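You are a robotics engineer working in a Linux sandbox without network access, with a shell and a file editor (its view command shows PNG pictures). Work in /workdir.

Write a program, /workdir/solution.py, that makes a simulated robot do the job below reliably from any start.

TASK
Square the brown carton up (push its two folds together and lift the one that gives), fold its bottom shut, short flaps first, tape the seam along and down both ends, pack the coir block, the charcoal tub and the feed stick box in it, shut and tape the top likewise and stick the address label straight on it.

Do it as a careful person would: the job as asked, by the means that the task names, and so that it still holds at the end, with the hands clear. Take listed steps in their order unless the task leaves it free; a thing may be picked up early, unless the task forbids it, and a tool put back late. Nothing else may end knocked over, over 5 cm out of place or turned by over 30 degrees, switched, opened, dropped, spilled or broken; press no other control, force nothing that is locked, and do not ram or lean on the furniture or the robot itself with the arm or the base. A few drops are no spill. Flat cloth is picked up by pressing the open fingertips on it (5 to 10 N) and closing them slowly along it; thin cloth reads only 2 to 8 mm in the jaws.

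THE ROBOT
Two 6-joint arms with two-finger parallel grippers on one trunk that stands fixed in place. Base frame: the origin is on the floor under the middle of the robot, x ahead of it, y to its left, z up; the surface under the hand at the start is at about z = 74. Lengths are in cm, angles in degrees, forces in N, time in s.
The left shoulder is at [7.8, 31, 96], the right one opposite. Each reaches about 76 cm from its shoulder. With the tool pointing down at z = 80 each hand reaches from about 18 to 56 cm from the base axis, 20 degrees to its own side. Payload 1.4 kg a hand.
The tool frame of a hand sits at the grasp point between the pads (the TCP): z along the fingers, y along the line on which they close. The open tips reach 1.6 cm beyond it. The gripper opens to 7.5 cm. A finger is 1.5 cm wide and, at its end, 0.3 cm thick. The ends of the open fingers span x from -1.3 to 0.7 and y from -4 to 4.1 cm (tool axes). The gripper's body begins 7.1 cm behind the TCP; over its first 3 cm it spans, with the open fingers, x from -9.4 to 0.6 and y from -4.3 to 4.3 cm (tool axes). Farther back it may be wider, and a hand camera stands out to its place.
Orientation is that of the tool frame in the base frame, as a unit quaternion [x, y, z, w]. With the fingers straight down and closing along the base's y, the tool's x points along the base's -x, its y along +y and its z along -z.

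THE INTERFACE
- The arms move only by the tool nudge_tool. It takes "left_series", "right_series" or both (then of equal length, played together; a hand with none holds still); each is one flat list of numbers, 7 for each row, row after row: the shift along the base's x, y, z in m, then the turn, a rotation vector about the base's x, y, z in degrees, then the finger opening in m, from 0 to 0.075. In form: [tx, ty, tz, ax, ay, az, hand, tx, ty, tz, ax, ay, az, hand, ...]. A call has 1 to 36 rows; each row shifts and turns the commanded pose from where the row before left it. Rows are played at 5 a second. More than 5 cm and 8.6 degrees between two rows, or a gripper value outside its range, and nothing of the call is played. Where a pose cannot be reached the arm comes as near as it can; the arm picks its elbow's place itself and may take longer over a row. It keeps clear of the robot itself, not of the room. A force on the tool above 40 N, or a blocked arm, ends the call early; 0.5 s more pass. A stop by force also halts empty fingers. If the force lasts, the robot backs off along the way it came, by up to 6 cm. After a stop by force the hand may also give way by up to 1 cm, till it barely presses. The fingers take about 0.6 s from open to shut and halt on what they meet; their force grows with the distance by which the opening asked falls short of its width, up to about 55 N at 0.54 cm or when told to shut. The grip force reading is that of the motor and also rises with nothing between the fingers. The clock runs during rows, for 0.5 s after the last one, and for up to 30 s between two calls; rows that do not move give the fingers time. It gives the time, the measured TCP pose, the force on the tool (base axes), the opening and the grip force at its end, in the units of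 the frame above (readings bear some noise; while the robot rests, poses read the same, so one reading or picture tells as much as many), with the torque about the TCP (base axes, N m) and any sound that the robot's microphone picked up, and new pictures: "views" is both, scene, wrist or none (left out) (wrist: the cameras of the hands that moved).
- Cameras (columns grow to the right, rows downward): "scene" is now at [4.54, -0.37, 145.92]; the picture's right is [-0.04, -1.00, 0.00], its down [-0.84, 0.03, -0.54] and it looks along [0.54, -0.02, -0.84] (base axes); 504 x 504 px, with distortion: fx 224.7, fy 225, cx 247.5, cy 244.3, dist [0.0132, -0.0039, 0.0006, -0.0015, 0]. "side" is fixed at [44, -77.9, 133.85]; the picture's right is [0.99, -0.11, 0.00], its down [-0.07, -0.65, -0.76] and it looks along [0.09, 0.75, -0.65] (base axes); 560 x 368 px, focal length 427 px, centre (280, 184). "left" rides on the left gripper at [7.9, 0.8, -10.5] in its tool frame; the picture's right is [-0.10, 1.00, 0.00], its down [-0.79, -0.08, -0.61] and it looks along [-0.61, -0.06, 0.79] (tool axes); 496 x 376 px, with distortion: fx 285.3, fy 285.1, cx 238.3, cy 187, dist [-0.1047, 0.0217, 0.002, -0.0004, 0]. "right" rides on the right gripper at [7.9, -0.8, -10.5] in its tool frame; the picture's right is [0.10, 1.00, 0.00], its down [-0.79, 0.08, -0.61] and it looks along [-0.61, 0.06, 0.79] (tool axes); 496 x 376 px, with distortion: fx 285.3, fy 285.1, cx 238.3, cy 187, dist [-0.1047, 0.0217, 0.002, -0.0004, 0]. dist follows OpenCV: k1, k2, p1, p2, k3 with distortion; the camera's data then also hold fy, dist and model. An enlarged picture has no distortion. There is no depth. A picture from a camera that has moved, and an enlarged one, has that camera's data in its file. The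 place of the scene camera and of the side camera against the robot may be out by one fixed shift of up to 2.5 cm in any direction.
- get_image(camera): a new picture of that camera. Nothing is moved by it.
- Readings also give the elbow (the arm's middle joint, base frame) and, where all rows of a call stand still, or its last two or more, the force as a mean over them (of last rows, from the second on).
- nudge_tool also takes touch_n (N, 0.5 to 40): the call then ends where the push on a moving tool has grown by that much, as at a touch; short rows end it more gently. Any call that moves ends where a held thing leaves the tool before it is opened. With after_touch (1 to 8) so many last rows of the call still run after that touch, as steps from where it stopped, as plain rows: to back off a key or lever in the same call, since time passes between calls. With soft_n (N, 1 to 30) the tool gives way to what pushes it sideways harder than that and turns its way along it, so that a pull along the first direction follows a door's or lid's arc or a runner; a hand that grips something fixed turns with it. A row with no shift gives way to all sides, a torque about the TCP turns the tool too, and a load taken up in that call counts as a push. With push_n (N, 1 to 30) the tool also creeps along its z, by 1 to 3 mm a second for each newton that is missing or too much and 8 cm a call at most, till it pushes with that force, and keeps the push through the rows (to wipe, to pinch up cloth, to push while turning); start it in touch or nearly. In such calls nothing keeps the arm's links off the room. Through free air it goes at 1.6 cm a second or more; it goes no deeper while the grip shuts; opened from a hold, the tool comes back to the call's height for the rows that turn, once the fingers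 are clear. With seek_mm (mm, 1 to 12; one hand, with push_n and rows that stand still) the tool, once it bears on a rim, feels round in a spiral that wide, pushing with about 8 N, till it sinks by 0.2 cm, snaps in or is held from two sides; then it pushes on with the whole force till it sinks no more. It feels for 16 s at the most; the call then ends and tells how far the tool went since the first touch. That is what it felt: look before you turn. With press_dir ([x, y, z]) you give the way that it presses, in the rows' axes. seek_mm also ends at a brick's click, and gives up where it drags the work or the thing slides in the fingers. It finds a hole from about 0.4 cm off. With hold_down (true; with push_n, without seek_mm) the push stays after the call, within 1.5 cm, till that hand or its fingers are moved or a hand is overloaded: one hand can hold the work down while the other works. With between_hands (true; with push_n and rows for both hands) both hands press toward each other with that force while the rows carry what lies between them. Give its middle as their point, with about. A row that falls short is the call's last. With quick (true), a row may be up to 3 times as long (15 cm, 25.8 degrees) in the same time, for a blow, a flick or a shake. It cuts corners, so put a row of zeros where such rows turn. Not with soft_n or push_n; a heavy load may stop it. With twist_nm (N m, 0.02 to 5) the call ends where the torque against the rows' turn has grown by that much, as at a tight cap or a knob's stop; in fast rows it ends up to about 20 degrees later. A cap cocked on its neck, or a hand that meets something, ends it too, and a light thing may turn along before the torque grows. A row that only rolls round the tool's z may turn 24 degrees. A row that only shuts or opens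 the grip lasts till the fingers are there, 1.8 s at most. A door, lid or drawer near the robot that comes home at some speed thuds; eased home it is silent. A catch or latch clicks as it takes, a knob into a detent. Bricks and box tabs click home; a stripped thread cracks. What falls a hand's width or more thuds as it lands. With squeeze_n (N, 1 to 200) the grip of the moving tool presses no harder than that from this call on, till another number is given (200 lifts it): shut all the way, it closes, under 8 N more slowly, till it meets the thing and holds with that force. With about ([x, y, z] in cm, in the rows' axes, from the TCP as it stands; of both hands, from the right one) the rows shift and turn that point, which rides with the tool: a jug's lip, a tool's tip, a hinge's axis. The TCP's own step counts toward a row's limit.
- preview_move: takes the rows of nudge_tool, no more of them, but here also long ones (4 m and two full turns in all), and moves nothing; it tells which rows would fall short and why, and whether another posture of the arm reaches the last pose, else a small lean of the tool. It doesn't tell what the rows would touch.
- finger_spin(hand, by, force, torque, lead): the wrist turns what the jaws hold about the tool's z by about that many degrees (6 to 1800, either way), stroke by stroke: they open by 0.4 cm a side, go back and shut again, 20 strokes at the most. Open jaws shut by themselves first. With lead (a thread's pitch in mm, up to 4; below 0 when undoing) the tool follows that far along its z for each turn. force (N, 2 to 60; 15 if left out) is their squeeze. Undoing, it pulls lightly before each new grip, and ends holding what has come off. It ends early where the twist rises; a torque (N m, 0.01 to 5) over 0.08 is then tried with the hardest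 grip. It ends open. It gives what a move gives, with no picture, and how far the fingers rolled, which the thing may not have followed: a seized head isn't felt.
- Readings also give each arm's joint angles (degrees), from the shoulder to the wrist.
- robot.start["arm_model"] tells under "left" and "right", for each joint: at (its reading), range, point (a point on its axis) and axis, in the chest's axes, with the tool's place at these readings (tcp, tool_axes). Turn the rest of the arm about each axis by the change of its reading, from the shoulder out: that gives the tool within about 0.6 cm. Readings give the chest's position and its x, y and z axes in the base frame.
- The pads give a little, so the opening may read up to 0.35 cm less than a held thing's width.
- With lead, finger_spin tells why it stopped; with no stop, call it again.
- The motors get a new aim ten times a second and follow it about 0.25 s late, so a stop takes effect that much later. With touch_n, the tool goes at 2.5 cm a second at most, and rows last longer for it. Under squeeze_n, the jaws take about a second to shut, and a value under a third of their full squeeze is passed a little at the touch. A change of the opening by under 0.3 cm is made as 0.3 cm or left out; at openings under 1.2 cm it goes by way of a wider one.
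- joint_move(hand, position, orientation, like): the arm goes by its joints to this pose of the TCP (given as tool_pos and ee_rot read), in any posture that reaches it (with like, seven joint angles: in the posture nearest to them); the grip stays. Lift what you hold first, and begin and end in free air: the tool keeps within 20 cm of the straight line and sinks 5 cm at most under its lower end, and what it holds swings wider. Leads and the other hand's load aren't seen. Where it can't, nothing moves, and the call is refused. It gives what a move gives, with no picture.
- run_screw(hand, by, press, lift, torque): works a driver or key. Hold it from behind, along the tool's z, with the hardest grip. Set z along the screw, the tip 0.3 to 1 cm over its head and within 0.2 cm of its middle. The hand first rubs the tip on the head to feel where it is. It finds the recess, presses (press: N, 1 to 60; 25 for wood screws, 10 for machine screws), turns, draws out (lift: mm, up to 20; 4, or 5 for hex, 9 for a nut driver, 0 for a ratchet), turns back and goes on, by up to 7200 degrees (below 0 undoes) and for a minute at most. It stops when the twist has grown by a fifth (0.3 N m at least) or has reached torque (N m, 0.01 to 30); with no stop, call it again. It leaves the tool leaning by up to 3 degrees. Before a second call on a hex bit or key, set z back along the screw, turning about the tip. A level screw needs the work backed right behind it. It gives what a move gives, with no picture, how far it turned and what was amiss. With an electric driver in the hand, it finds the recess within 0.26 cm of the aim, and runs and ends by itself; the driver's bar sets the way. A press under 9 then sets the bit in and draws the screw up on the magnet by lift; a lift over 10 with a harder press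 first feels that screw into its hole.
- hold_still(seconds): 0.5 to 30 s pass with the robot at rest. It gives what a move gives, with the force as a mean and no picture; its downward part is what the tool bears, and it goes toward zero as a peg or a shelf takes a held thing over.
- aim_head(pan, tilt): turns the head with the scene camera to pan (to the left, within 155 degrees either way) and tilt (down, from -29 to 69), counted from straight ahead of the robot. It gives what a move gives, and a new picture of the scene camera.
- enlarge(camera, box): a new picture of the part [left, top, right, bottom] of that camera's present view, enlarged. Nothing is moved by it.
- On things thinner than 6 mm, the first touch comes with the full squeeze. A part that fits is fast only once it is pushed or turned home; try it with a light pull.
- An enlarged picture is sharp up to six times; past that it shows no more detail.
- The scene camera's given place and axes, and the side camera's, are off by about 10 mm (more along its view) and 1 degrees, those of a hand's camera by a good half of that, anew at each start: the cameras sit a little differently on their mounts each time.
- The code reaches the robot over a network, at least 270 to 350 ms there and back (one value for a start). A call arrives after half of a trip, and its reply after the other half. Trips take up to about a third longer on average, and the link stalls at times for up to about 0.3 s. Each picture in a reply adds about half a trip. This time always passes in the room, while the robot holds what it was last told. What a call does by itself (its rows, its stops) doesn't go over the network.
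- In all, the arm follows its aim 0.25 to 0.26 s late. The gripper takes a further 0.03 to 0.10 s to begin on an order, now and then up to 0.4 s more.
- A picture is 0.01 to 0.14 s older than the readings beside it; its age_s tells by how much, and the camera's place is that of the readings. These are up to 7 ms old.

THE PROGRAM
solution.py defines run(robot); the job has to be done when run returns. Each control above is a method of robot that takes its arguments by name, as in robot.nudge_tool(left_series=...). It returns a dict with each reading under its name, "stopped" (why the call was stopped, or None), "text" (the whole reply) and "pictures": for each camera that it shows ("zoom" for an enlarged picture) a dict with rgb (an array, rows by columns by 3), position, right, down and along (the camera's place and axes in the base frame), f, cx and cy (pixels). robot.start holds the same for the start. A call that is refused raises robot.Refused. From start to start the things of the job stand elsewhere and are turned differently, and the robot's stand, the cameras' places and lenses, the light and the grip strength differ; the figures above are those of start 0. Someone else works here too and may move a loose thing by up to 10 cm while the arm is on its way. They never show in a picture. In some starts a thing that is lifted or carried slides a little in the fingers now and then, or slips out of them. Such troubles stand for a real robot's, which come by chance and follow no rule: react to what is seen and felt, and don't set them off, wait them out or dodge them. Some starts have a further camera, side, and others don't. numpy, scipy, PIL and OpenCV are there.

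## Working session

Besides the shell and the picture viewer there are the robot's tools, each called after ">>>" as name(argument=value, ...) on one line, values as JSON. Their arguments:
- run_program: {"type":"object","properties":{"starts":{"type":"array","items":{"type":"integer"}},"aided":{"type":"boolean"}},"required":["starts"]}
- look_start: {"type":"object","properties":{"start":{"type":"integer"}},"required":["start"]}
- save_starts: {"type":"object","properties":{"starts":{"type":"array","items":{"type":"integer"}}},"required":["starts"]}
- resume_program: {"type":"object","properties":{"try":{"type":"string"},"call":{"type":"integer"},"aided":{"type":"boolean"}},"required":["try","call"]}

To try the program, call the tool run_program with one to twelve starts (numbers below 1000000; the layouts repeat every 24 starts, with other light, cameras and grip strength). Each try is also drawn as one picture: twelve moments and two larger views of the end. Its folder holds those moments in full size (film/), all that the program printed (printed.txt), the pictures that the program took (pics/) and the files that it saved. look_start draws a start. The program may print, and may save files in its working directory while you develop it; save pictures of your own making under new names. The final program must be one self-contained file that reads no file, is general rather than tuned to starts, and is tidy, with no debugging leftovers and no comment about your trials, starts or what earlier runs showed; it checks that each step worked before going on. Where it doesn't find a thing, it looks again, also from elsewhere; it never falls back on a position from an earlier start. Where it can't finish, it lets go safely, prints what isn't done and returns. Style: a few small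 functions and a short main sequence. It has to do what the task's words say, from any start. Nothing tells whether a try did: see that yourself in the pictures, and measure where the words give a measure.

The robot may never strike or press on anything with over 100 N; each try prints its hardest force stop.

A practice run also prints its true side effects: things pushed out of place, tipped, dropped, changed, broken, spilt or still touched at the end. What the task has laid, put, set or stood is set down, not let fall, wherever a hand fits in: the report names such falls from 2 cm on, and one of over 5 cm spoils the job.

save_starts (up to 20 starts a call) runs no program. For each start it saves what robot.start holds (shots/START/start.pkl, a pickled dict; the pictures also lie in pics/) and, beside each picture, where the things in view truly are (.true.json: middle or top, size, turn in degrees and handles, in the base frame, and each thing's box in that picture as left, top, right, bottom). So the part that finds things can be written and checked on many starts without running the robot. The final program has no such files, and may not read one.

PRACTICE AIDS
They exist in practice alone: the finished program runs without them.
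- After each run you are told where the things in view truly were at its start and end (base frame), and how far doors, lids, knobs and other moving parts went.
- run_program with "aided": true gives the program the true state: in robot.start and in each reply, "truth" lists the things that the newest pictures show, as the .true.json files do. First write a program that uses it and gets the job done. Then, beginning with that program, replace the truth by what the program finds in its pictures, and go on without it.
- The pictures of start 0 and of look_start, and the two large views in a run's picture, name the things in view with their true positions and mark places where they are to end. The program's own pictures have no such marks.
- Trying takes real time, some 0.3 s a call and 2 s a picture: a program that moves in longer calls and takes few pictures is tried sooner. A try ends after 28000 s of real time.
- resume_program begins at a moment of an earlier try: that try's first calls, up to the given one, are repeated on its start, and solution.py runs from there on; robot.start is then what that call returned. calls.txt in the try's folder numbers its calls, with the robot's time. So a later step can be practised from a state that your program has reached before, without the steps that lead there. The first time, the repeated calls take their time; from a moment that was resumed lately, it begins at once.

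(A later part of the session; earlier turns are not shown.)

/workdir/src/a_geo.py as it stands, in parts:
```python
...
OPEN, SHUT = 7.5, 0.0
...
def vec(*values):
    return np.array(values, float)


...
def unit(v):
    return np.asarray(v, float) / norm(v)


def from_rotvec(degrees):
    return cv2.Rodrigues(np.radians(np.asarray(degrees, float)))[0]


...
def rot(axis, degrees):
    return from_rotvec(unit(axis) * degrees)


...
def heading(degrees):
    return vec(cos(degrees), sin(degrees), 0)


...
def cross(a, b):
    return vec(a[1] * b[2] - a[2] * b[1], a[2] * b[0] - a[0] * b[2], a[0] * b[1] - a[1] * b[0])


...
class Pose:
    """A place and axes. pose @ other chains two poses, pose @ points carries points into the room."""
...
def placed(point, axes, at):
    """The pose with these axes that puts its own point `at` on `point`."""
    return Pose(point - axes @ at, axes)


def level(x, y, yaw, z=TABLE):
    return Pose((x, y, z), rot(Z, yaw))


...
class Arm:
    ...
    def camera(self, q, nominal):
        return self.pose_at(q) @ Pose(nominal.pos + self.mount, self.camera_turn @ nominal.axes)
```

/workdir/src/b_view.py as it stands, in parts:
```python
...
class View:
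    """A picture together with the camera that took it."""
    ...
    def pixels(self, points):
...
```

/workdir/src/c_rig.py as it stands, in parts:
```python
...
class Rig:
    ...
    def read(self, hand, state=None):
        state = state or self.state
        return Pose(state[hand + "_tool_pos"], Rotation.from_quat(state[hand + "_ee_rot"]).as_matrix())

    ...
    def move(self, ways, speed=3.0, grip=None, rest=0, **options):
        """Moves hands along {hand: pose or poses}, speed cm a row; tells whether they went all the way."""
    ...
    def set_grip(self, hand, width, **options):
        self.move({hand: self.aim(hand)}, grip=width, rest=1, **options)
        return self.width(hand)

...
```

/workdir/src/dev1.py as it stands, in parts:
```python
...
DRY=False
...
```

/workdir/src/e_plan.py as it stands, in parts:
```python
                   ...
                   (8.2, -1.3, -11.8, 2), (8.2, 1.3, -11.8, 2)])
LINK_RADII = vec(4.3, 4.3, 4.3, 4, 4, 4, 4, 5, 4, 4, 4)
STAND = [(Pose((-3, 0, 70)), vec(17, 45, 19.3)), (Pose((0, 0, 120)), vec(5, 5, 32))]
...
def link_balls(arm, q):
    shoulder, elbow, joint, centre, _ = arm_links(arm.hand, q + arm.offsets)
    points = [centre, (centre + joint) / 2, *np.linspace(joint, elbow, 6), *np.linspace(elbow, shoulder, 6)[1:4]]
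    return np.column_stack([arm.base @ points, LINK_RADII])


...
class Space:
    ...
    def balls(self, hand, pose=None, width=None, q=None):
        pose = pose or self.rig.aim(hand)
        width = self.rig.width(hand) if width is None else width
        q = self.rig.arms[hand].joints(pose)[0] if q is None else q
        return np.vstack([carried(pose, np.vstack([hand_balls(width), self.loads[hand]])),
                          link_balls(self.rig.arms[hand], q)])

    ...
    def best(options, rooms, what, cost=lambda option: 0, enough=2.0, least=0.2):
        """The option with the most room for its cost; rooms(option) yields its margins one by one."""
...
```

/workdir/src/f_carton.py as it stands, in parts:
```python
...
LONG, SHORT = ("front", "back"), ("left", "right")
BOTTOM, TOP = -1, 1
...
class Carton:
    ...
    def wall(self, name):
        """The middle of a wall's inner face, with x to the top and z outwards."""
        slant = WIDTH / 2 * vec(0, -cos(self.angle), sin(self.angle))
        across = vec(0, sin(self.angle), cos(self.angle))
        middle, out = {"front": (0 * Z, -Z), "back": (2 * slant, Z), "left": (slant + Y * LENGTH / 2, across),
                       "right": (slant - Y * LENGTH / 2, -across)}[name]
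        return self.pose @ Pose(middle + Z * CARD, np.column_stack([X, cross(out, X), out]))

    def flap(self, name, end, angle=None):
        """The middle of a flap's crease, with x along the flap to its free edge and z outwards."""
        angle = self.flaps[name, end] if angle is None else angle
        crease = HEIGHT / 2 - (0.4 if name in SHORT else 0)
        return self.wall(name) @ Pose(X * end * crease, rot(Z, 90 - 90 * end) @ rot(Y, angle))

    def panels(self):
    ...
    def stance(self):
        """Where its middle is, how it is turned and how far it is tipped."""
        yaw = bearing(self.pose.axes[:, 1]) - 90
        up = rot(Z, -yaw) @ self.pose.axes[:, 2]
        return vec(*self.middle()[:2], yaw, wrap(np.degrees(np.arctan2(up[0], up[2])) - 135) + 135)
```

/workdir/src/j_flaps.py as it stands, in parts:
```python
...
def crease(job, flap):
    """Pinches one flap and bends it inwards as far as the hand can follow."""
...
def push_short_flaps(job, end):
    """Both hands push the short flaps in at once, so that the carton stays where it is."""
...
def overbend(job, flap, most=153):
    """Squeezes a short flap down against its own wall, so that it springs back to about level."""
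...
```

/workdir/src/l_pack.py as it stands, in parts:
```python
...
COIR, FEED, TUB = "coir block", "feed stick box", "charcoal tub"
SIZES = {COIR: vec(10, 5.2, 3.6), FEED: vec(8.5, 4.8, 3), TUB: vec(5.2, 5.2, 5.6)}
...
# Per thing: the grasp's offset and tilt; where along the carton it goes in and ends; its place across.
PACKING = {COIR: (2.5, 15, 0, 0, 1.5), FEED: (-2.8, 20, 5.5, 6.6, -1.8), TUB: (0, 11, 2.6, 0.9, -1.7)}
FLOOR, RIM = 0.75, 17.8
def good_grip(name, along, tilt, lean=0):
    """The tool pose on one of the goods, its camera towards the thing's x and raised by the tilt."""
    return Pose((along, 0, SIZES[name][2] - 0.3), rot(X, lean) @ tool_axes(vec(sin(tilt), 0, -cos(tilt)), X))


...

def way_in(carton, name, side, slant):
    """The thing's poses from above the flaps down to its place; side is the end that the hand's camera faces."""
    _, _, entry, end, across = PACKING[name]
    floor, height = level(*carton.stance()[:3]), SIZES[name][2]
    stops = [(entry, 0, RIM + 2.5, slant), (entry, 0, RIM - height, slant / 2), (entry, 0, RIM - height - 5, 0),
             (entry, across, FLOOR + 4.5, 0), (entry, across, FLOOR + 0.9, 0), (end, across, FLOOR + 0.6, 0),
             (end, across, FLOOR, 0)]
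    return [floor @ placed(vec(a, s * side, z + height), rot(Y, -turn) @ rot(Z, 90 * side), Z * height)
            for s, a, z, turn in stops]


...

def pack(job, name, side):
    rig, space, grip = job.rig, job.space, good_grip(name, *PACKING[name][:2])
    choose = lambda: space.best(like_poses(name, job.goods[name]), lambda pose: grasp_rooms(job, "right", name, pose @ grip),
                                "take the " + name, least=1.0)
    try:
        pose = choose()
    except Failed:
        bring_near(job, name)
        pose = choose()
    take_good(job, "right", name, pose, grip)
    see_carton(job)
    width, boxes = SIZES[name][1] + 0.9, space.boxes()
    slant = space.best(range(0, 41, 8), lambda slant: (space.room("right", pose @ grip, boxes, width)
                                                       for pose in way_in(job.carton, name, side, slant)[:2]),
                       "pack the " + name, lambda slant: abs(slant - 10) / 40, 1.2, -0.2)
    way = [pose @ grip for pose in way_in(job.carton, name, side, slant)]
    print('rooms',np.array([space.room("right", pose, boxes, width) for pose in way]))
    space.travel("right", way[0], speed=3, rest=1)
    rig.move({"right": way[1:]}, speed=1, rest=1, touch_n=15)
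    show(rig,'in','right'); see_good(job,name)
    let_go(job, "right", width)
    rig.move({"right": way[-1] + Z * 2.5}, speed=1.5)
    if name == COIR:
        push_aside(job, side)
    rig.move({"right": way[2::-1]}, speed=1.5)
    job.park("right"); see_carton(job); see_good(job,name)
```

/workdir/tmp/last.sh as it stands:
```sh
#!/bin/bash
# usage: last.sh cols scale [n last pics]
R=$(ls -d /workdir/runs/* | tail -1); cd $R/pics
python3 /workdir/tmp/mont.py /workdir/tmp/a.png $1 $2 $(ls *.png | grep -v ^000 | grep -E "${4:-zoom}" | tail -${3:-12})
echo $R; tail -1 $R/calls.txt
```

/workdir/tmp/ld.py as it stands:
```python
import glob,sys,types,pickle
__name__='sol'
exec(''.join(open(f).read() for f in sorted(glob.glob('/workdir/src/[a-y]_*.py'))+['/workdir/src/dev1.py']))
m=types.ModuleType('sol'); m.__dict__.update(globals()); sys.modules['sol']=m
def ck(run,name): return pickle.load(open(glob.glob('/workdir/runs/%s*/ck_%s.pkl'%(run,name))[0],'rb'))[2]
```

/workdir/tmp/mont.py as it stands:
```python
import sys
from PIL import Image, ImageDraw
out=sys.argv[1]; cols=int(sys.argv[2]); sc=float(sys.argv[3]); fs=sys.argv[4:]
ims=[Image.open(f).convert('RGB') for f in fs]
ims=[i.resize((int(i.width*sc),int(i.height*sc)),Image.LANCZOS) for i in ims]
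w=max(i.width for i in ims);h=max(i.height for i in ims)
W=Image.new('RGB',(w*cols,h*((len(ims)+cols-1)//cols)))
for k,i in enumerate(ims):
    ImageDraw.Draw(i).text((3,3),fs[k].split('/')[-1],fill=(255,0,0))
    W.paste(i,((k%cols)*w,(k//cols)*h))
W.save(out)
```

>>> resume_program(try="063_start0", call=262, aided=true)

```text
start 0: the program ran to its end; ended at 884 s after 78 calls; force stops 0; side effects: none; picture: runs/065_start0/film.png
truly, at the start (base frame, cm): coir block middle [48.6, 3.6, 75.8], turned 7.0 degrees; brown carton inside top [40.8, -13.5, 81.8], turned -93.0 degrees; charcoal tub middle [68.4, -2.0, 76.8], turned -6.0 degrees; feed stick box middle [50.8, 15.9, 75.5], turned -97.0 degrees; address label middle [62.9, 12.0, 81.5], turned -83.0 degrees; brown carton back bottom flap middle [35.5, -28.2, 75.1], turned to 0.0 degrees (shut 90.0, open 0.0); brown carton front bottom flap middle [36.3, -13.2, 74.2], turned to 0.0 degrees (shut 90.0, open 0.0); brown carton right bottom flap middle [35.7, -31.7, 74.4], turned to -0.0 degrees (shut 90.0, open 0.0); brown carton left bottom flap middle [36.9, -9.7, 74.8], turned to 0.0 degrees (shut 90.0, open 0.0); brown carton back wall middle [44.4, -28.7, 75.1], turned to 178.0 degrees (shut 90.0, open 0.0); brown carton right wall middle [44.1, -32.2, 74.4], turned to 2.0 degrees (shut 90.0, open 0.0); brown carton left wall middle [45.4, -10.2, 74.8], turned to 2.0 degrees (shut 90.0, open 0.0); brown carton back top flap middle [53.2, -29.2, 75.1], turned to 0.0 degrees (shut 90.0, open 0.0); brown carton front top flap middle [54.1, -14.2, 74.2], turned to 0.0 degrees (shut 90.0, open 0.0); brown carton left top flap middle [53.9, -10.7, 74.8], turned to 0.0 degrees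 (shut 90.0, open 0.0); green tape gun middle [46.9, -49.0, 76.9], turned 5.0 degrees
truly, at the end (base frame, cm): brown carton middle [51.7, -14.8, 79.2], turned -50.0 degrees; coir block middle [50.2, -17.9, 76.5], turned 134.0 degrees; charcoal tub middle [43.6, -20.3, 77.2], turned 98.0 degrees; feed stick box middle [48.4, -26.3, 76.2], turned 129.0 degrees; address label middle [62.9, 12.0, 81.5], turned -83.0 degrees; brown carton back top flap middle [40.0, -24.8, 88.1], turned to 0.1 degrees (shut 90.0, open 0.0); brown carton back wall middle [40.0, -24.8, 79.2], turned to 90.7 degrees (shut 90.0, open 0.0); green tape gun middle [45.7, -54.8, 76.9], turned 50.0 degrees; brown carton right top flap middle [53.0, -28.5, 87.7], turned to -0.9 degrees (shut 90.0, open 0.0); brown carton left top flap middle [38.7, -11.2, 87.7], turned to -0.3 degrees (shut 90.0, open 0.0); brown carton back bottom flap middle [42.9, -22.3, 74.2], turned to 90.1 degrees (shut 90.0, open 0.0); brown carton right wall middle [53.0, -28.4, 79.2], turned to 89.3 degrees (shut 90.0, open 0.0); brown carton left wall middle [38.7, -11.2, 79.2], turned to 89.3 degrees (shut 90.0, open 0.0); brown carton right bottom flap middle [50.5, -25.5, 74.6], turned to 89.8 degrees (shut 90.0, open 0.0); brown carton front top flap middle [51.7, -14.8, 88.1], turned to -0.8 degrees (shut 90.0, open 0.0); brown carton left bottom flap middle [41.2, -14.1, 74.6], turned to 89.8 degrees (shut 90.0, open 0.0)
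truly, parts that move: brown carton back bottom flap turns from 90 (shut) to 0 (open) degrees: 0 at the start, 0 to 90.2 on the way, 90.1 at the end; brown carton front bottom flap turns from 90 (shut) to 0 (open) degrees: 0 at the start, 0 to 90.2 on the way, 90.1 at the end; brown carton right bottom flap turns from 90 (shut) to 0 (open) degrees: -0 at the start, -0 to 89.9 on the way, 89.8 at the end; brown carton left bottom flap turns from 90 (shut) to 0 (open) degrees: 0 at the start, 0 to 89.9 on the way, 89.8 at the end; brown carton back wall turns from 90 (shut) to 0 (open) degrees: 178 at the start, 90.7 to 178 on the way, 90.7 at the end; brown carton right wall turns from 90 (shut) to 0 (open) degrees: 2 at the start, 2 to 89.3 on the way, 89.3 at the end; brown carton left wall turns from 90 (shut) to 0 (open) degrees: 2 at the start, 2 to 89.3 on the way, 89.3 at the end; brown carton back top flap turns from 90 (shut) to 0 (open) degrees: 0 at the start, 0 to 1.3 on the way, 0.1 at the end
 ang 89.3 bb=90 fb=90 lb=90 rb=90
   coir block [48.9, -18.3, 76.5] 136.0 0 in carton [ 3.3  -0.78  2.5 ]
-- pcoir done, call 283, t 709
  no take the feed stick box P(50.8,15.9,74.0;83) [-3.81 -3.8 ]
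  no take the feed stick box P(50.8,15.9,74.0;-97) [-18.73 -19.04]
   > bring the feed stick box near [('left', P(50.8,15.9,74.0;83), P(0.0,0.0,2.7;-2), -0.8899999999999999), P(39.5,12.5,74.0;120)] room 1.9 0s
took l t722 pos [50.65 15.8  76.75] lag [-0.15 -0.1   0.05] [-0.4  0.3 -0.1] F [-2.8  0.8 -0.2] w 5.12 
   feed stick box [39.4, 12.4, 75.5] -60.0 0 in carton [15.59 28.91  1.5 ]
   > take the feed stick box [P(39.4,12.4,74.0;120)] room 2.0 0s
took r t752 pos [40.57 10.02 76.84] lag [-0.23  0.04  0.14] [-0.2  0.1 -0.1] F [0.8 1.3 0.9] w 4.73 
    carton [ 45.9 -19.8  39.6 270. ] roll -0 z -0.1 ang 89.3 bb=90 fb=90 lb=90 rb=90
   > pack the feed stick box [8] room 1.0 0s
rooms [ 2.03  1.    0.94  0.46 -0.25 -0.13 -0.19]
in r t778 pos [ 46.63 -24.09  77.82] lag [-0.27 -0.25  0.37] [-0.4 -0.4 -0.3] F [-2.9  0.7  7.5] w 4.69 
   feed stick box [48.5, -26.2, 76.5] 129.0 3 in carton [-2.08 -6.63  2.5 ]
    carton [ 45.9 -19.8  39.8 270.2] roll -0 z -0.2 ang 89.3 bb=90 fb=90 lb=90 rb=90
   feed stick box [48.5, -26.2, 76.2] 129.0 0 in carton [-2.07 -6.59  2.2 ]
-- pfeed done, call 311, t 791
  no take the charcoal tub P(68.4,-2.0,74.0;54) [-6.03 -6.76]
  no take the charcoal tub P(68.4,-2.0,74.0;-6) [-6.09 -6.82]
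  no take the charcoal tub P(68.4,-2.0,74.0;69) [-7.26 -7.98]
   > bring the charcoal tub near [('right', P(68.4,-2.0,74.0;-156), P(0.0,0.0,5.3;0), -0.75), P(46.5,2.0,74.0;150)] room 2.9 0s
took r t810 pos [68.04 -2.05 79.18] lag [-0.36 -0.05 -0.12] [-0.3  0.4 -0.4] F [-0.7  1.1 -0.7] w 5.08 
   charcoal tub [46.7, 1.4, 76.8] -60.0 0 in carton [14.2  15.78  2.8 ]
   > take the charcoal tub [P(46.7,1.4,74.0;-30)] room 2.5 0s
took r t846 pos [46.33  1.39 79.11] lag [-0.37 -0.01 -0.19] [ 0.1 -0.1 -0.2] F [1.2 0.4 1.2] w 5.07 
    carton [ 45.9 -19.8  39.8 270. ] roll -0 z -0.1 ang 89.3 bb=90 fb=90 lb=90 rb=90
   > pack the charcoal tub [16] room 2.5 0s
rooms [2.86 2.47 1.98 0.32 0.38 0.38 0.22]
in r t870 pos [ 43.55 -20.13  80.11] lag [-0.45  0.04  0.06] [ 0.2  0.1 -0. ] F [ 0.4  0.4 -0.1] w 5.07 
   charcoal tub [43.5, -20.0, 77.8] 99.0 0 in carton [-1.97  1.35  3.8 ]
    carton [ 45.8 -19.8  39.7 270.1] roll -0 z -0.2 ang 89.3 bb=90 fb=90 lb=90 rb=90
   charcoal tub [43.6, -20.3, 77.2] 98.0 0 in carton [-2.01  1.07  3.2 ]
-- ptub done, call 340, t 882
```

```bash
cd /workdir; grep -v "no take" runs/065_start0/printed.txt | head -12; ls runs/065_start0/*.pkl; ./tmp/last.sh 4 0.7 12 zoom
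```

```text
   > take the coir block [P(46.4,1.9,74.0;-30)] room 2.3 0s
took r t663 pos [48.38  0.49 77.23] lag [-0.18 -0.16 -0.07] [ 0.   0.  -0.1] F [-0.8 -1.7  0.1] w 5.19 
    carton [ 43.3 -20.   29.9 270. ] roll -0 z -0.1 ang 89.3 bb=90 fb=90 lb=90 rb=90
   > pack the coir block [8] room 2.4 0s
rooms [ 2.7   2.42  1.81  0.58  0.6   0.46 -0.14]
in r t687 pos [ 45.63 -16.72  78.9 ] lag [2.3  0.36 0.85] [ 0.6 -6.   0.3] F [-3.   1.6  9.7] w 5.19 
   coir block [47.3, -18.6, 78.1] 119.0 7 in carton [ 4.18 -0.79  4.1 ]
    carton [ 45.9 -19.8  39.7 270.3] roll -0 z -0.2 ang 89.3 bb=90 fb=90 lb=90 rb=90
   coir block [48.9, -18.3, 76.5] 136.0 0 in carton [ 3.3  -0.78  2.5 ]
-- pcoir done, call 283, t 709
   > bring the feed stick box near [('left', P(50.8,15.9,74.0;83), P(0.0,0.0,2.7;-2), -0.8899999999999999), P(39.5,12.5,74.0;120)] room 1.9 0s
took l t722 pos [50.65 15.8  76.75] lag [-0.15 -0.1   0.05] [-0.4  0.3 -0.1] F [-2.8  0.8 -0.2] w 5.12 
runs/065_start0/ck_pcoir.pkl
runs/065_start0/ck_pfeed.pkl
runs/065_start0/ck_ptub.pkl
/workdir/runs/065_start0
340 883.3 s enlarge
```

View /workdir/tmp/a.png

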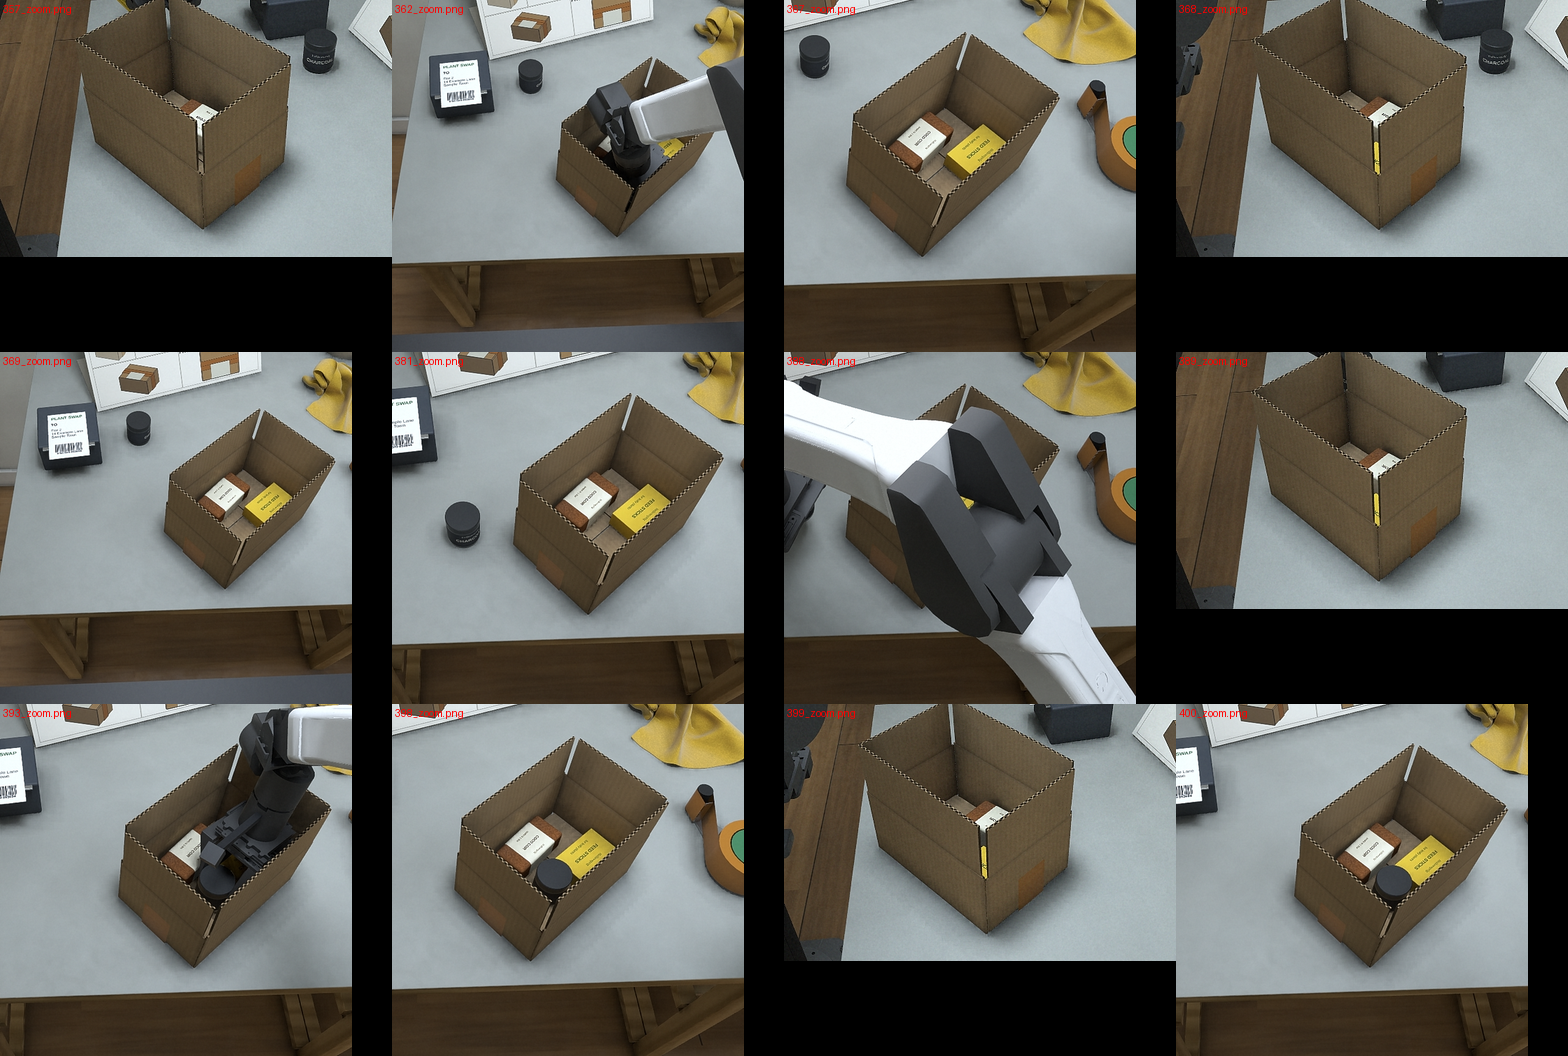

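```bash
cd /workdir; ls runs/065_start0/pics | grep png | head -20 | tr '\n' ' '; sed -n '263,283p' runs/065_start0/calls.txt | tr '\n' ';'; cd runs/065_start0/pics; python3 /workdir/tmp/mont.py /workdir/tmp/a.png 3 1.0 $(ls *.png | grep -v ^000 | sed -n '3,5p')
```

```text
317_zoom.png 323_zoom.png 324_zoom.png 329_zoom.png 337_zoom.png 338_zoom.png 339_zoom.png 350_zoom.png 356_zoom.png 357_zoom.png 362_zoom.png 367_zoom.png 368_zoom.png 369_zoom.png 381_zoom.png 388_zoom.png 389_zoom.png 393_zoom.png 398_zoom.png 399_zoom.png 263 654.4 s nudge_tool;264 658.5 s nudge_tool;265 660.6 s nudge_tool;266 663.2 s nudge_tool;267 664.9 s nudge_tool;268 665.2 s enlarge;269 665.7 s enlarge;270 674.0 s nudge_tool;271 677.6 s nudge_tool;272 686.7 s nudge_tool;273 687.1 s enlarge;274 688.7 s nudge_tool;275 689.9 s nudge_tool;276 691.2 s nudge_tool;277 692.8 s nudge_tool;278 700.0 s nudge_tool;279 703.5 s nudge_tool;280 709.3 s nudge_tool;281 709.7 s enlarge;282 710.2 s enlarge;283 710.7 s enlarge;
```

View /workdir/tmp/a.png

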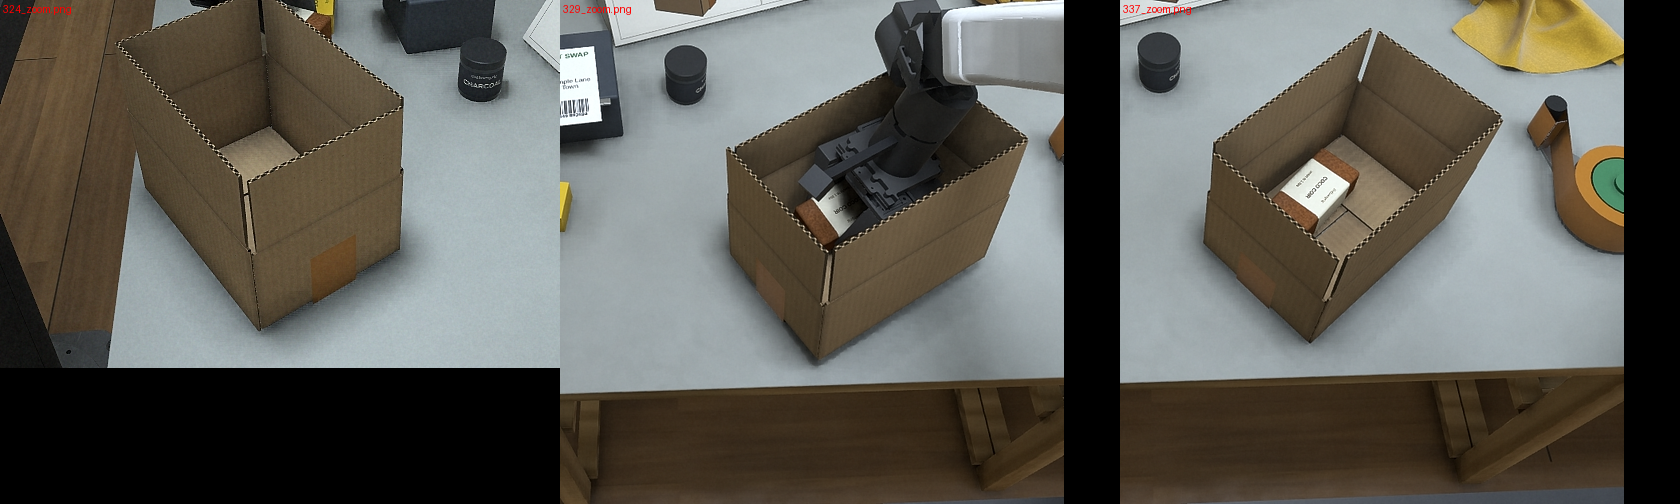

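```bash
cd /workdir; cat tmp/t.py | head -20; cat > tmp/x.py <<'E'
exec(open('/workdir/tmp/ld.py').read())
import json
from PIL import Image
def load(p):
    d=json.load(open(p+'.json')); d['rgb']=np.array(Image.open(p+'.png').convert('RGB')); return View(d)
job=ck('063','near'); S=job.space; rig=job.rig; g=good_grip(COIR,2.5,15)
p=way_in(job.carton,COIR,1,8)[-1]@g; p=Pose((45.63,-16.72,78.9),from_rotvec((.6,-6,.3))@p.axes)
v=load('/workdir/runs/065_start0/pics/329_zoom'); v.camera=rig.head@v.camera
im=cv2.resize(v.rgb,None,fx=2.5,fy=2.5,interpolation=cv2.INTER_CUBIC); im=np.clip(255*(im/255.)**.6,0,255).astype(np.uint8)
for b in S.balls('right',p,5.2)[[16,33]+list(range(34,56))]:
    c=v.pixels(b[:3])*2.5+.75; r=b[3]*v.focal[0]/((b[:3]-v.camera.pos)@v.camera.axes[:,2])*2.5; cv2.circle(im,tuple(int(a) for a in c),int(r),(255,0,0),1)
for k in(('front',1),('back',1)):
    P,h=job.carton.panels()[k]; q=(v.pixels(P@np.array([(h[0],-h[1],0),(h[0],h[1],0)]))*2.5).astype(int); cv2.line(im,tuple(q[0].tolist()),tuple(q[1].tolist()),(0,255,0),1)
cv2.imwrite('/workdir/tmp/a.png',im[:950,350:,::-1])
E
python3 tmp/x.py
```

```text
exec(open('/workdir/tmp/ld.py').read())
import json
from PIL import Image
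job=ck('051','second'); rig=job.rig; F=job.top
def load(f,head=True):
    d=json.load(open(f+'.json')); d['rgb']=np.array(Image.open(f+'.png').convert('RGB')); v=View(d); v.nominal=v.camera
    if head: v.camera=rig.head@v.nominal
    return v
v=load('runs/051_start0/pics/251_zoom')
ax=tool_axes(vec(-.26,-.97,0),vec(-.92,.24,.31)); p=placed(F@vec(0,11.4,-6.5),ax,TIP)
print(rig.arms['left'].joints(p), rig.arms['left'].errors, rig.arms['left'].reading(p)@TIP-p@TIP)
save('tmp/b',v,carried(p,hand_balls(0))[:,:3],job.carton.corners())
im=cv2.imread('tmp/b.png')[120:380,0:260]; cv2.imwrite('tmp/b.png',cv2.resize(im,None,fx=3,fy=3,interpolation=cv2.INTER_CUBIC))
```

View /workdir/tmp/a.png

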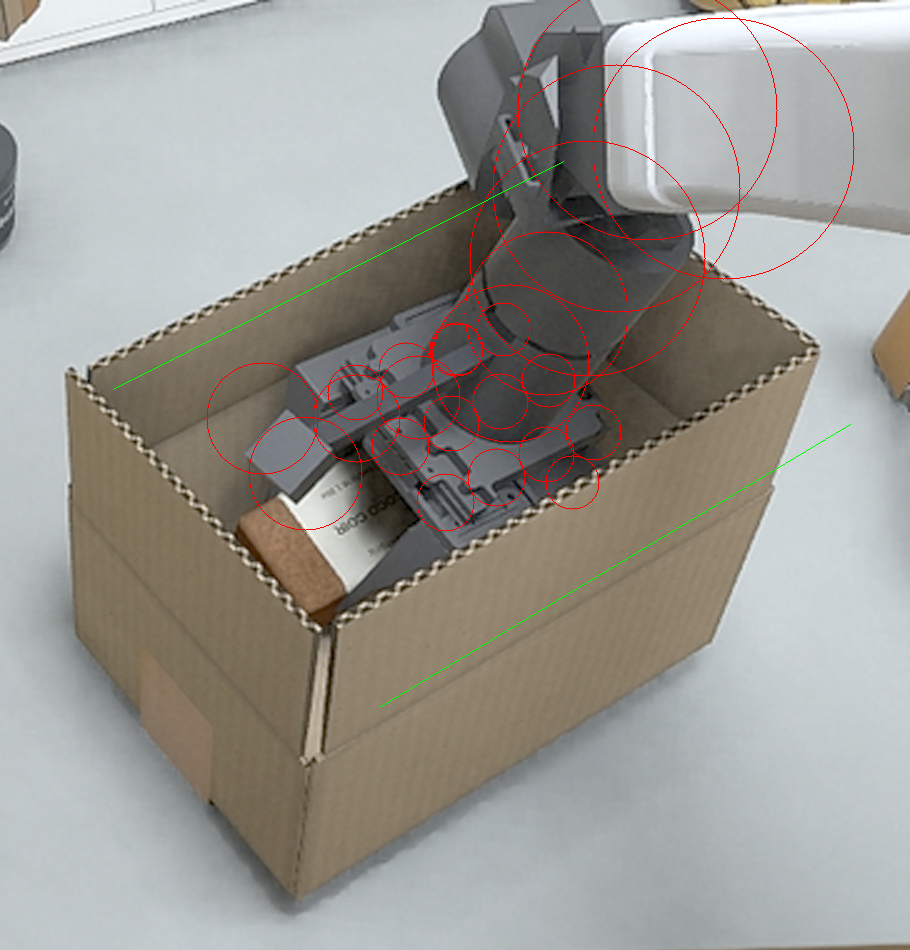

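```bash
cd /workdir; python3 - <<'E'
s=open('src/e_plan.py').read()
s=s.replace("LINK_RADII = vec(4.3, 4.3, 4.3, 4, 4, 4, 4, 5, 4, 4, 4)","LINK_RADII = vec(3.4, 3.4, 4.1, 4.1, 4.3, 4, 4, 4, 4, 5, 4, 4, 4)")
s=s.replace("""    points = [centre, (centre + joint) / 2,""","""    motor = unit(cross(centre - joint, heading(q[0] + 90)))
    points = [centre + 6.2 * motor, centre + 4 * motor, centre, (centre + joint) / 2,""")
s=s.replace(" *np.linspace(joint, elbow, 6), *np","\n              *np.linspace(joint, elbow, 6), *np")
open('src/e_plan.py','w').write(s)
E
sed -i 's/\[\[16,33\]+list(range(34,56))\]/[52:58]/' tmp/x.py; cat >> tmp/x.py <<'E'
out=[im[:500,600:1200,::-1]]
job=ck('065','pfeed'); p=way_in(job.carton,FEED,-1,8)[-1]@good_grip(FEED,-2.8,20); p=Pose((46.63,-24.09,77.82),p.axes)
for f,p in(('362',p),('393',Pose((43.55,-20.13,80.11),(way_in(job.carton,TUB,1,8)[-1]@good_grip(TUB,0,11)).axes))):
    v=load('/workdir/runs/065_start0/pics/%s_zoom'%f); v.camera=rig.head@v.camera
    im=cv2.resize(v.rgb,None,fx=2.5,fy=2.5,interpolation=cv2.INTER_CUBIC); im=np.clip(255*(im/255.)**.6,0,255).astype(np.uint8)
    for b in S.balls('right',p,5.2)[52:58]:
        c=v.pixels(b[:3])*2.5+.75; r=b[3]*v.focal[0]/((b[:3]-v.camera.pos)@v.camera.axes[:,2])*2.5; cv2.circle(im,tuple(int(a) for a in c),int(r),(255,0,0),1)
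    out.append(im[:500,550:1150,::-1] if f=='393' else im[150:650,550:1150,::-1])
cv2.imwrite('/workdir/tmp/a.png',np.hstack(out))
E
python3 tmp/x.py
```

```text
(no output)
```

View /workdir/tmp/a.png

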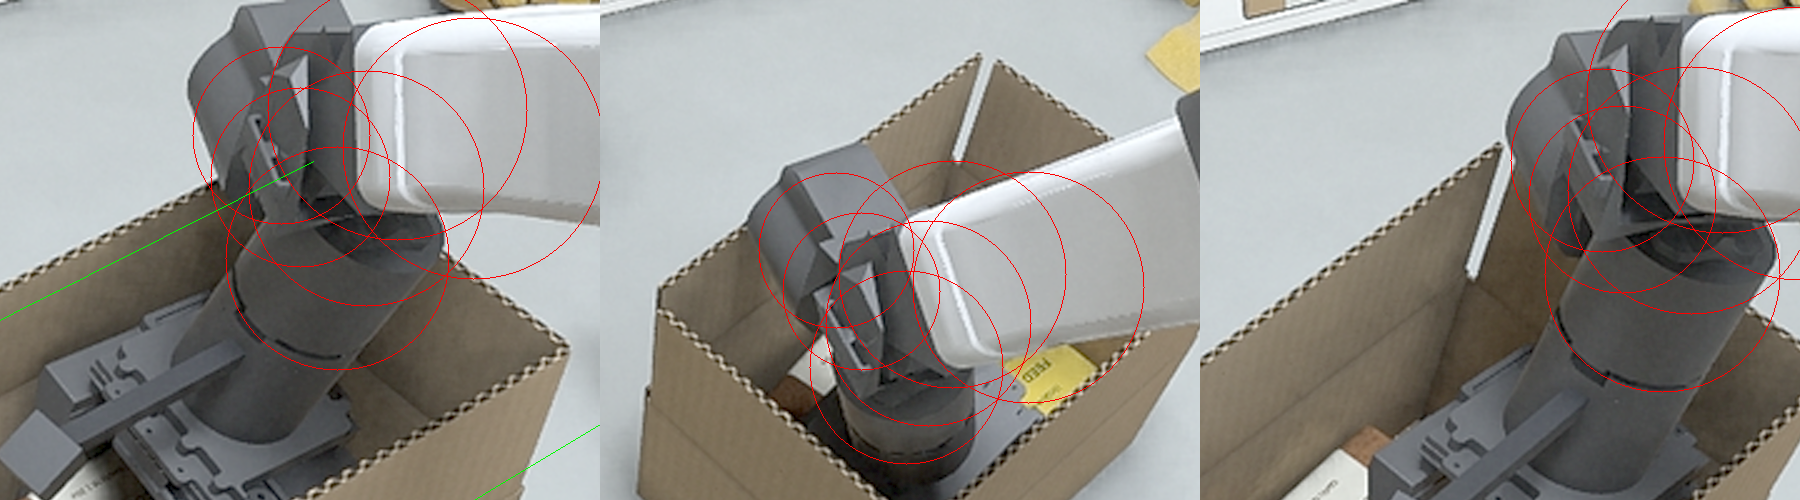

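```bash
cd /workdir; python3 - <<'E'
s=open('src/e_plan.py').read()
s=s.replace("LINK_RADII = vec(3.4, 3.4, 4.1,","LINK_RADII = vec(3.3, 3.3, 3.3, 4.1,")
s=s.replace("points = [centre + 6.2 * motor, centre + 4 * motor, centre,","points = [centre + 6 * motor, centre + 3.5 * motor, (centre + joint) / 2 + 4.5 * motor, centre,")
open('src/e_plan.py','w').write(s)
s=open('src/l_pack.py').read()
s=s.replace("COIR: (2.5, 15, 0, 0, 1.5), FEED: (-2.8, 20, 5.5, 6.6, -1.8), TUB: (0, 11, 2.6, 0.9, -1.7)","COIR: (2.5, 15, 0, 0, 0.6), FEED: (-2.8, 20, 5.5, 6.6, -1.7), TUB: (0, 11, 2.6, 0.9, -1.6)")
i=s.index('def way_in'); j=s.index('def pack(')
s=s[:i]+'''def lean_inside(across, more=0):
    """Leans the hand so that its wrist motor keeps clear of the far flap."""
    return rot(Y, -3.5 * (across + 2.7) - more)


def way_in(carton, name, side, slant):
    """The thing's poses from above the flaps down to its place; side is the end that the hand's camera faces."""
    _, _, entry, end, across = PACKING[name]
    floor, (_, width, height) = level(*carton.stance()[:3]), SIZES[name]
    stops = [(entry, 0, RIM + 2, slant), (entry, 0, RIM - height, slant / 2), (entry, 0, RIM - height - 5, 0),
             (entry, across, FLOOR + 4.5, 0), (entry, across, FLOOR + 0.9, 0), (end, across, FLOOR + 0.6, 0),
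             (end, across, FLOOR, 0)]
    return [floor @ placed(vec(a, s * side, z + height + abs(lean_inside(a, more)[0, 2]) * width / 2),
                           lean_inside(a, more) @ rot(Z, 90 * side), Z * height) for s, a, z, more in stops]


def push_aside(job, side):
    """The shut fingers, still inside the carton, push the coir block against the far wall."""
    floor = level(*job.carton.stance()[:3])
    axes = rot(Z, 90 * side) @ good_grip(COIR, 0, 7).axes
    at = lambda across, height: floor @ Pose((across, 1.2 * side, FLOOR + height), lean_inside(across) @ axes)
    job.rig.move({"right": at(0, 6.5)}, speed=1.5)
    job.rig.set_grip("right", SHUT)
    job.rig.move({"right": [at(-3.6, 6.5), at(-3.6, 3), at(1.8, 3), at(0.3, 3.5), at(0, 6.5)]}, speed=1, touch_n=15)


'''+s[j:]
s=s.replace("space.best(range(0, 41, 8), lambda slant","space.best(range(0, 41, 6), lambda slant").replace("lambda slant: abs(slant - 10) / 40","lambda slant: slant / 40")
open('src/l_pack.py','w').write(s)
E
cat >> tmp/e.py <<'E'
def tpre(job): crease(job,('left',TOP)); crease(job,('right',TOP))
def tshorts(job): push_short_flaps(job,TOP)
def toverb(job): overbend(job,('left',TOP)); overbend(job,('right',TOP))
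def tlongs(job): assert DRY or min(job.carton.flaps[w,TOP] for w in SHORT)>80; crease(job,('front',TOP)); crease(job,('back',TOP))
E
./m pcoir,pfeed,ptub,tshorts,toverb,tlongs 063 near +v | grep -v "no take"
```

```text
   > take the coir block [P(46.4,1.9,74.0;-30)] room 2.3 0s
took r t658 pos [48.57  0.65 77.3 ] lag [0. 0. 0.] [0. 0. 0.] F [ 0.3 -0.5 -0.3] w 0.0 
   > pack the coir block [0] room 2.3 0s
rooms [ 3.1   2.28  1.25  1.8   0.62  0.4  -0.03]
in r t673 pos [ 42.61 -17.51  78.58] lag [-0. -0.  0.] [-0.  0.  0.] F [ 0.3 -0.5 -0.3] w 0.0 
-- pcoir done, call 277, t 686
   > bring the feed stick box near [('left', P(50.8,15.9,74.0;83), P(0.0,0.0,2.7;-2), -0.8899999999999999), P(39.5,12.5,74.0;120)] room 1.9 0s
took l t693 pos [50.8 15.9 76.7] lag [0. 0. 0.] [ 0. -0. -0.] F [3.3 1.4 2. ] w 0.0 
   > take the feed stick box [P(39.5,12.5,74.0;120)] room 1.9 0s
took r t712 pos [40.9  10.08 76.7 ] lag [0. 0. 0.] [ 0.  0. -0.] F [ 0.3 -0.5 -0.3] w 0.0 
   > pack the feed stick box [0] room 0.9 0s
rooms [ 3.13  0.94  0.94  0.28 -0.1  -0.14 -0.14]
in r t730 pos [ 43.73 -24.13  77.6 ] lag [0. 0. 0.] [-0. -0. -0.] F [ 0.3 -0.5 -0.3] w 0.0 
-- pfeed done, call 298, t 739
   > bring the charcoal tub near [('right', P(68.4,-2.0,74.0;-156), P(0.0,0.0,5.3;0), -0.75), P(46.5,2.0,74.0;150)] room 3.1 0s
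took r t746 pos [68.4 -2.  79.3] lag [ 0. -0.  0.] [0. 0. 0.] F [ 0.3 -0.5 -0.3] w 0.0 
   > take the charcoal tub [P(46.5,2.0,74.0;-30)] room 2.3 0s
took r t772 pos [46.5  2.  79.3] lag [ 0. -0.  0.] [-0. -0. -0.] F [ 0.3 -0.5 -0.3] w 0.0 
   > pack the charcoal tub [0] room 2.5 0s
rooms [2.52 2.63 1.22 0.08 0.16 0.16 0.18]
in r t788 pos [ 41.47 -20.01  80.23] lag [ 0. -0.  0.] [ 0.  0. -0.] F [ 0.3 -0.5 -0.3] w 0.0 
-- ptub done, call 319, t 796
   > push a short flap in [(array([ 0.6, -0.5, -0.7]), array([-0.7,  0.1, -0.7]))] room 1.7 0s
   > push a short flap in [(array([ 0. ,  0.6, -0.8]), array([-0.3, -0.8, -0.6]))] room 0.8 1s
-- tshorts done, call 323, t 813
   > overbend a short flap ['left', -16, 25, 1, 2] room 1.9 1s
probe l t822 pos [ 36.56 -12.8   80.9 ] lag [ 0.  0. -0.] [ 0.  0. -0.] F [3.3 1.4 2. ] w 2.5577755016333987 
   > overbend a short flap ['right', 24, 25, -1, 0] room 1.4 0s
probe r t836 pos [ 47.67 -28.57  80.85] lag [ 0. -0.  0.] [0. 0. 0.] F [ 0.3 -0.5 -0.3] w 2.5577755016333987 
-- toverb done, call 336, t 839
   > fold a flap ['left', 70, 9.5, -80, -1] room 1.2 0s
   > fold a flap ['left', 78, 9.5, 80, 1] room 0.7 0s
-- tlongs done, call 352, t 866

resume 063_start0 call 262
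```

>>> resume_program(try="063_start0", call=262, aided=true)

```text
start 0: the program ran to its end; ended at 1001 s after 125 calls; force stops 0; side effects: none; picture: runs/066_start0/film.png
truly, at the start (base frame, cm): coir block middle [48.6, 3.6, 75.8], turned 7.0 degrees; brown carton inside top [40.8, -13.5, 81.8], turned -93.0 degrees; charcoal tub middle [68.4, -2.0, 76.8], turned -6.0 degrees; feed stick box middle [50.8, 15.9, 75.5], turned -97.0 degrees; address label middle [62.9, 12.0, 81.5], turned -83.0 degrees; brown carton back bottom flap middle [35.5, -28.2, 75.1], turned to 0.0 degrees (shut 90.0, open 0.0); brown carton front bottom flap middle [36.3, -13.2, 74.2], turned to 0.0 degrees (shut 90.0, open 0.0); brown carton right bottom flap middle [35.7, -31.7, 74.4], turned to -0.0 degrees (shut 90.0, open 0.0); brown carton left bottom flap middle [36.9, -9.7, 74.8], turned to 0.0 degrees (shut 90.0, open 0.0); brown carton back wall middle [44.4, -28.7, 75.1], turned to 178.0 degrees (shut 90.0, open 0.0); brown carton right wall middle [44.1, -32.2, 74.4], turned to 2.0 degrees (shut 90.0, open 0.0); brown carton left wall middle [45.4, -10.2, 74.8], turned to 2.0 degrees (shut 90.0, open 0.0); brown carton back top flap middle [53.2, -29.2, 75.1], turned to 0.0 degrees (shut 90.0, open 0.0); brown carton front top flap middle [54.1, -14.2, 74.2], turned to 0.0 degrees (shut 90.0, open 0.0); brown carton left top flap middle [53.9, -10.7, 74.8], turned to 0.0 degrees (shut 90.0, open 0.0); green tape gun middle [46.9, -49.0, 76.9], turned 5.0 degrees
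truly, at the end (base frame, cm): brown carton middle [49.9, -17.3, 79.2], turned -59.0 degrees; coir block middle [47.7, -19.3, 76.5], turned 120.0 degrees; charcoal tub middle [41.7, -21.2, 77.1], turned 89.0 degrees; feed stick box middle [45.2, -27.9, 76.2], turned 121.0 degrees; address label middle [62.9, 12.0, 81.5], turned -83.0 degrees; brown carton left top flap middle [39.6, -14.9, 84.2], turned to 85.8 degrees (shut 90.0, open 0.0); brown carton left wall middle [37.6, -11.6, 79.2], turned to 89.7 degrees (shut 90.0, open 0.0); brown carton back top flap middle [38.8, -23.9, 87.3], turned to 38.3 degrees (shut 90.0, open 0.0); brown carton front top flap middle [48.2, -18.3, 87.6], turned to 31.5 degrees (shut 90.0, open 0.0); brown carton left bottom flap middle [39.6, -14.9, 74.5], turned to 89.7 degrees (shut 90.0, open 0.0); brown carton back wall middle [36.8, -25.2, 79.2], turned to 90.3 degrees (shut 90.0, open 0.0); brown carton back bottom flap middle [40.0, -23.2, 74.2], turned to 90.0 degrees (shut 90.0, open 0.0); brown carton right top flap middle [47.1, -27.6, 84.2], turned to 86.0 degrees (shut 90.0, open 0.0); brown carton right bottom flap middle [47.1, -27.5, 74.5], turned to 89.7 degrees (shut 90.0, open 0.0); brown carton right wall middle [49.1, -30.8, 79.2], turned to 89.7 degrees (shut 90.0, open 0.0); green tape gun middle [45.7, -54.8, 76.9], turned 50.0 degrees
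truly, parts that move: brown carton back bottom flap turns from 90 (shut) to 0 (open) degrees: 0 at the start, 0 to 90.2 on the way, 90 at the end; brown carton front bottom flap turns from 90 (shut) to 0 (open) degrees: 0 at the start, 0 to 90.2 on the way, 90 at the end; brown carton right bottom flap turns from 90 (shut) to 0 (open) degrees: -0 at the start, -0 to 89.9 on the way, 89.7 at the end; brown carton left bottom flap turns from 90 (shut) to 0 (open) degrees: 0 at the start, 0 to 89.9 on the way, 89.7 at the end; brown carton back wall turns from 90 (shut) to 0 (open) degrees: 178 at the start, 90.3 to 178 on the way, 90.3 at the end; brown carton right wall turns from 90 (shut) to 0 (open) degrees: 2 at the start, 2 to 89.7 on the way, 89.7 at the end; brown carton left wall turns from 90 (shut) to 0 (open) degrees: 2 at the start, 2 to 89.7 on the way, 89.7 at the end; brown carton back top flap turns from 90 (shut) to 0 (open) degrees: 0 at the start, -0.4 to 76.2 on the way, 38.3 at the end
take the charcoal tub P(68.4,-2.0,74.0;69) [-7.26 -7.98]
   > bring the charcoal tub near [('right', P(68.4,-2.0,74.0;-156), P(0.0,0.0,5.3;0), -0.75), P(46.5,2.0,74.0;150)] room 3.3 0s
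took r t804 pos [68.27 -2.05 79.22] lag [-0.13 -0.05 -0.08] [ 0.1 -0.2 -0.3] F [ 3.6  0.7 -0.4] w 5.08 
   charcoal tub [46.5, 1.4, 76.8] -61.0 0 in carton [13.66 17.09  2.8 ]
   > take the charcoal tub [P(46.5,1.4,74.0;-31)] room 2.5 0s
took r t841 pos [46.19  1.33 79.3 ] lag [-0.31 -0.07 -0.  ] [ 0.3 -0.2 -0.4] F [-2.  -1.8  0.7] w 5.07 
    carton [ 43.1 -20.2  29.7 270. ] roll -0 z -0.1 ang 89.3 bb=90 fb=90 lb=90 rb=90
   > pack the charcoal tub [0] room 2.6 0s
rooms [2.56 2.68 1.34 0.16 0.18 0.18 0.19]
in r t865 pos [ 41.12 -20.32  80.11] lag [-0.19 -0.13 -0.11] [ 0.   0.2 -0.3] F [-0.1  0.9 -0.3] w 5.07 
   charcoal tub [41.2, -20.1, 77.7] 88.0 4 in carton [-1.63  1.03  3.7 ]
    carton [ 42.9 -20.3  30.  270.2] roll -0 z -0.2 ang 89.3 bb=90 fb=90 lb=90 rb=90
   charcoal tub [41.3, -20.0, 77.2] 88.0 0 in carton [-1.22  1.07  3.2 ]
-- ptub done, call 339, t 877
   > push a short flap in [(array([ 0.6, -0.5, -0.7]), array([-0.7,  0.1, -0.7]))] room 1.8 0s
   > push a short flap in [(array([ 0. ,  0.6, -0.8]), array([-0.3, -0.8, -0.6]))] room 0.8 1s
    carton [ 42.9 -20.3  29.9 270.2] roll -0 z -0.2 ang 89.3 bb=90 fb=90 lb=90 rb=90 lt=54 rt=59
-- tshorts done, call 345, t 900
   > overbend a short flap ['left', 24, 25, -1, 0] room 1.4 0s
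probe l t921 pos [ 38.23 -11.67  81.04] lag [-0.29  0.06  0.24] [ 0.4  0.9 -0. ] F [-1.9  3.4  0.8] w 2.57 
    carton [ 43.4 -21.3  28.9 270. ] roll -0 z -0.1 ang 89.3 bb=90 fb=90 lb=90 rb=90 lt=152 rt=59
    carton [ 43.1 -20.9  28.9 270. ] roll -0 z -0.1 ang 89.3 bb=90 fb=90 lb=90 rb=90 lt=86 rt=59
   > overbend a short flap ['right', 16, 25, -1, -2] room 2.0 0s
probe r t948 pos [ 45.43 -30.72  80.86] lag [-0.34 -0.23 -0.04] [-0.1 -0.  -0.1] F [0.2 0.  1. ] w 3.37 
    carton [ 42.9 -20.3  28.5 270.1] roll 0 z -0.2 ang 89.3 bb=90 fb=90 lb=90 rb=90 lt=86 rt=144
    carton [ 43.1 -20.9  30.  270. ] roll 0 z -0.2 ang 89.3 bb=90 fb=90 lb=90 rb=90 lt=86 rt=81
-- toverb done, call 367, t 953
   > fold a flap ['left', 70, 9.5, -80, -1] room 1.5 0s
    carton [ 43.1 -21.   30.8 270.1] roll -0 z -0.2 ang 88.7 bb=90 fb=90 lb=90 rb=90 ft=33 lt=87 rt=83
   > fold a flap ['left', 78, 9.5, 80, 1] room 0.7 0s
    carton [ 43.3 -21.2  30.7 269.9] roll -0 z -0.2 ang 89.7 bb=90 fb=90 lb=90 rb=90 bt=38 ft=32 lt=86 rt=86
-- tlongs done, call 387, t 1000
```

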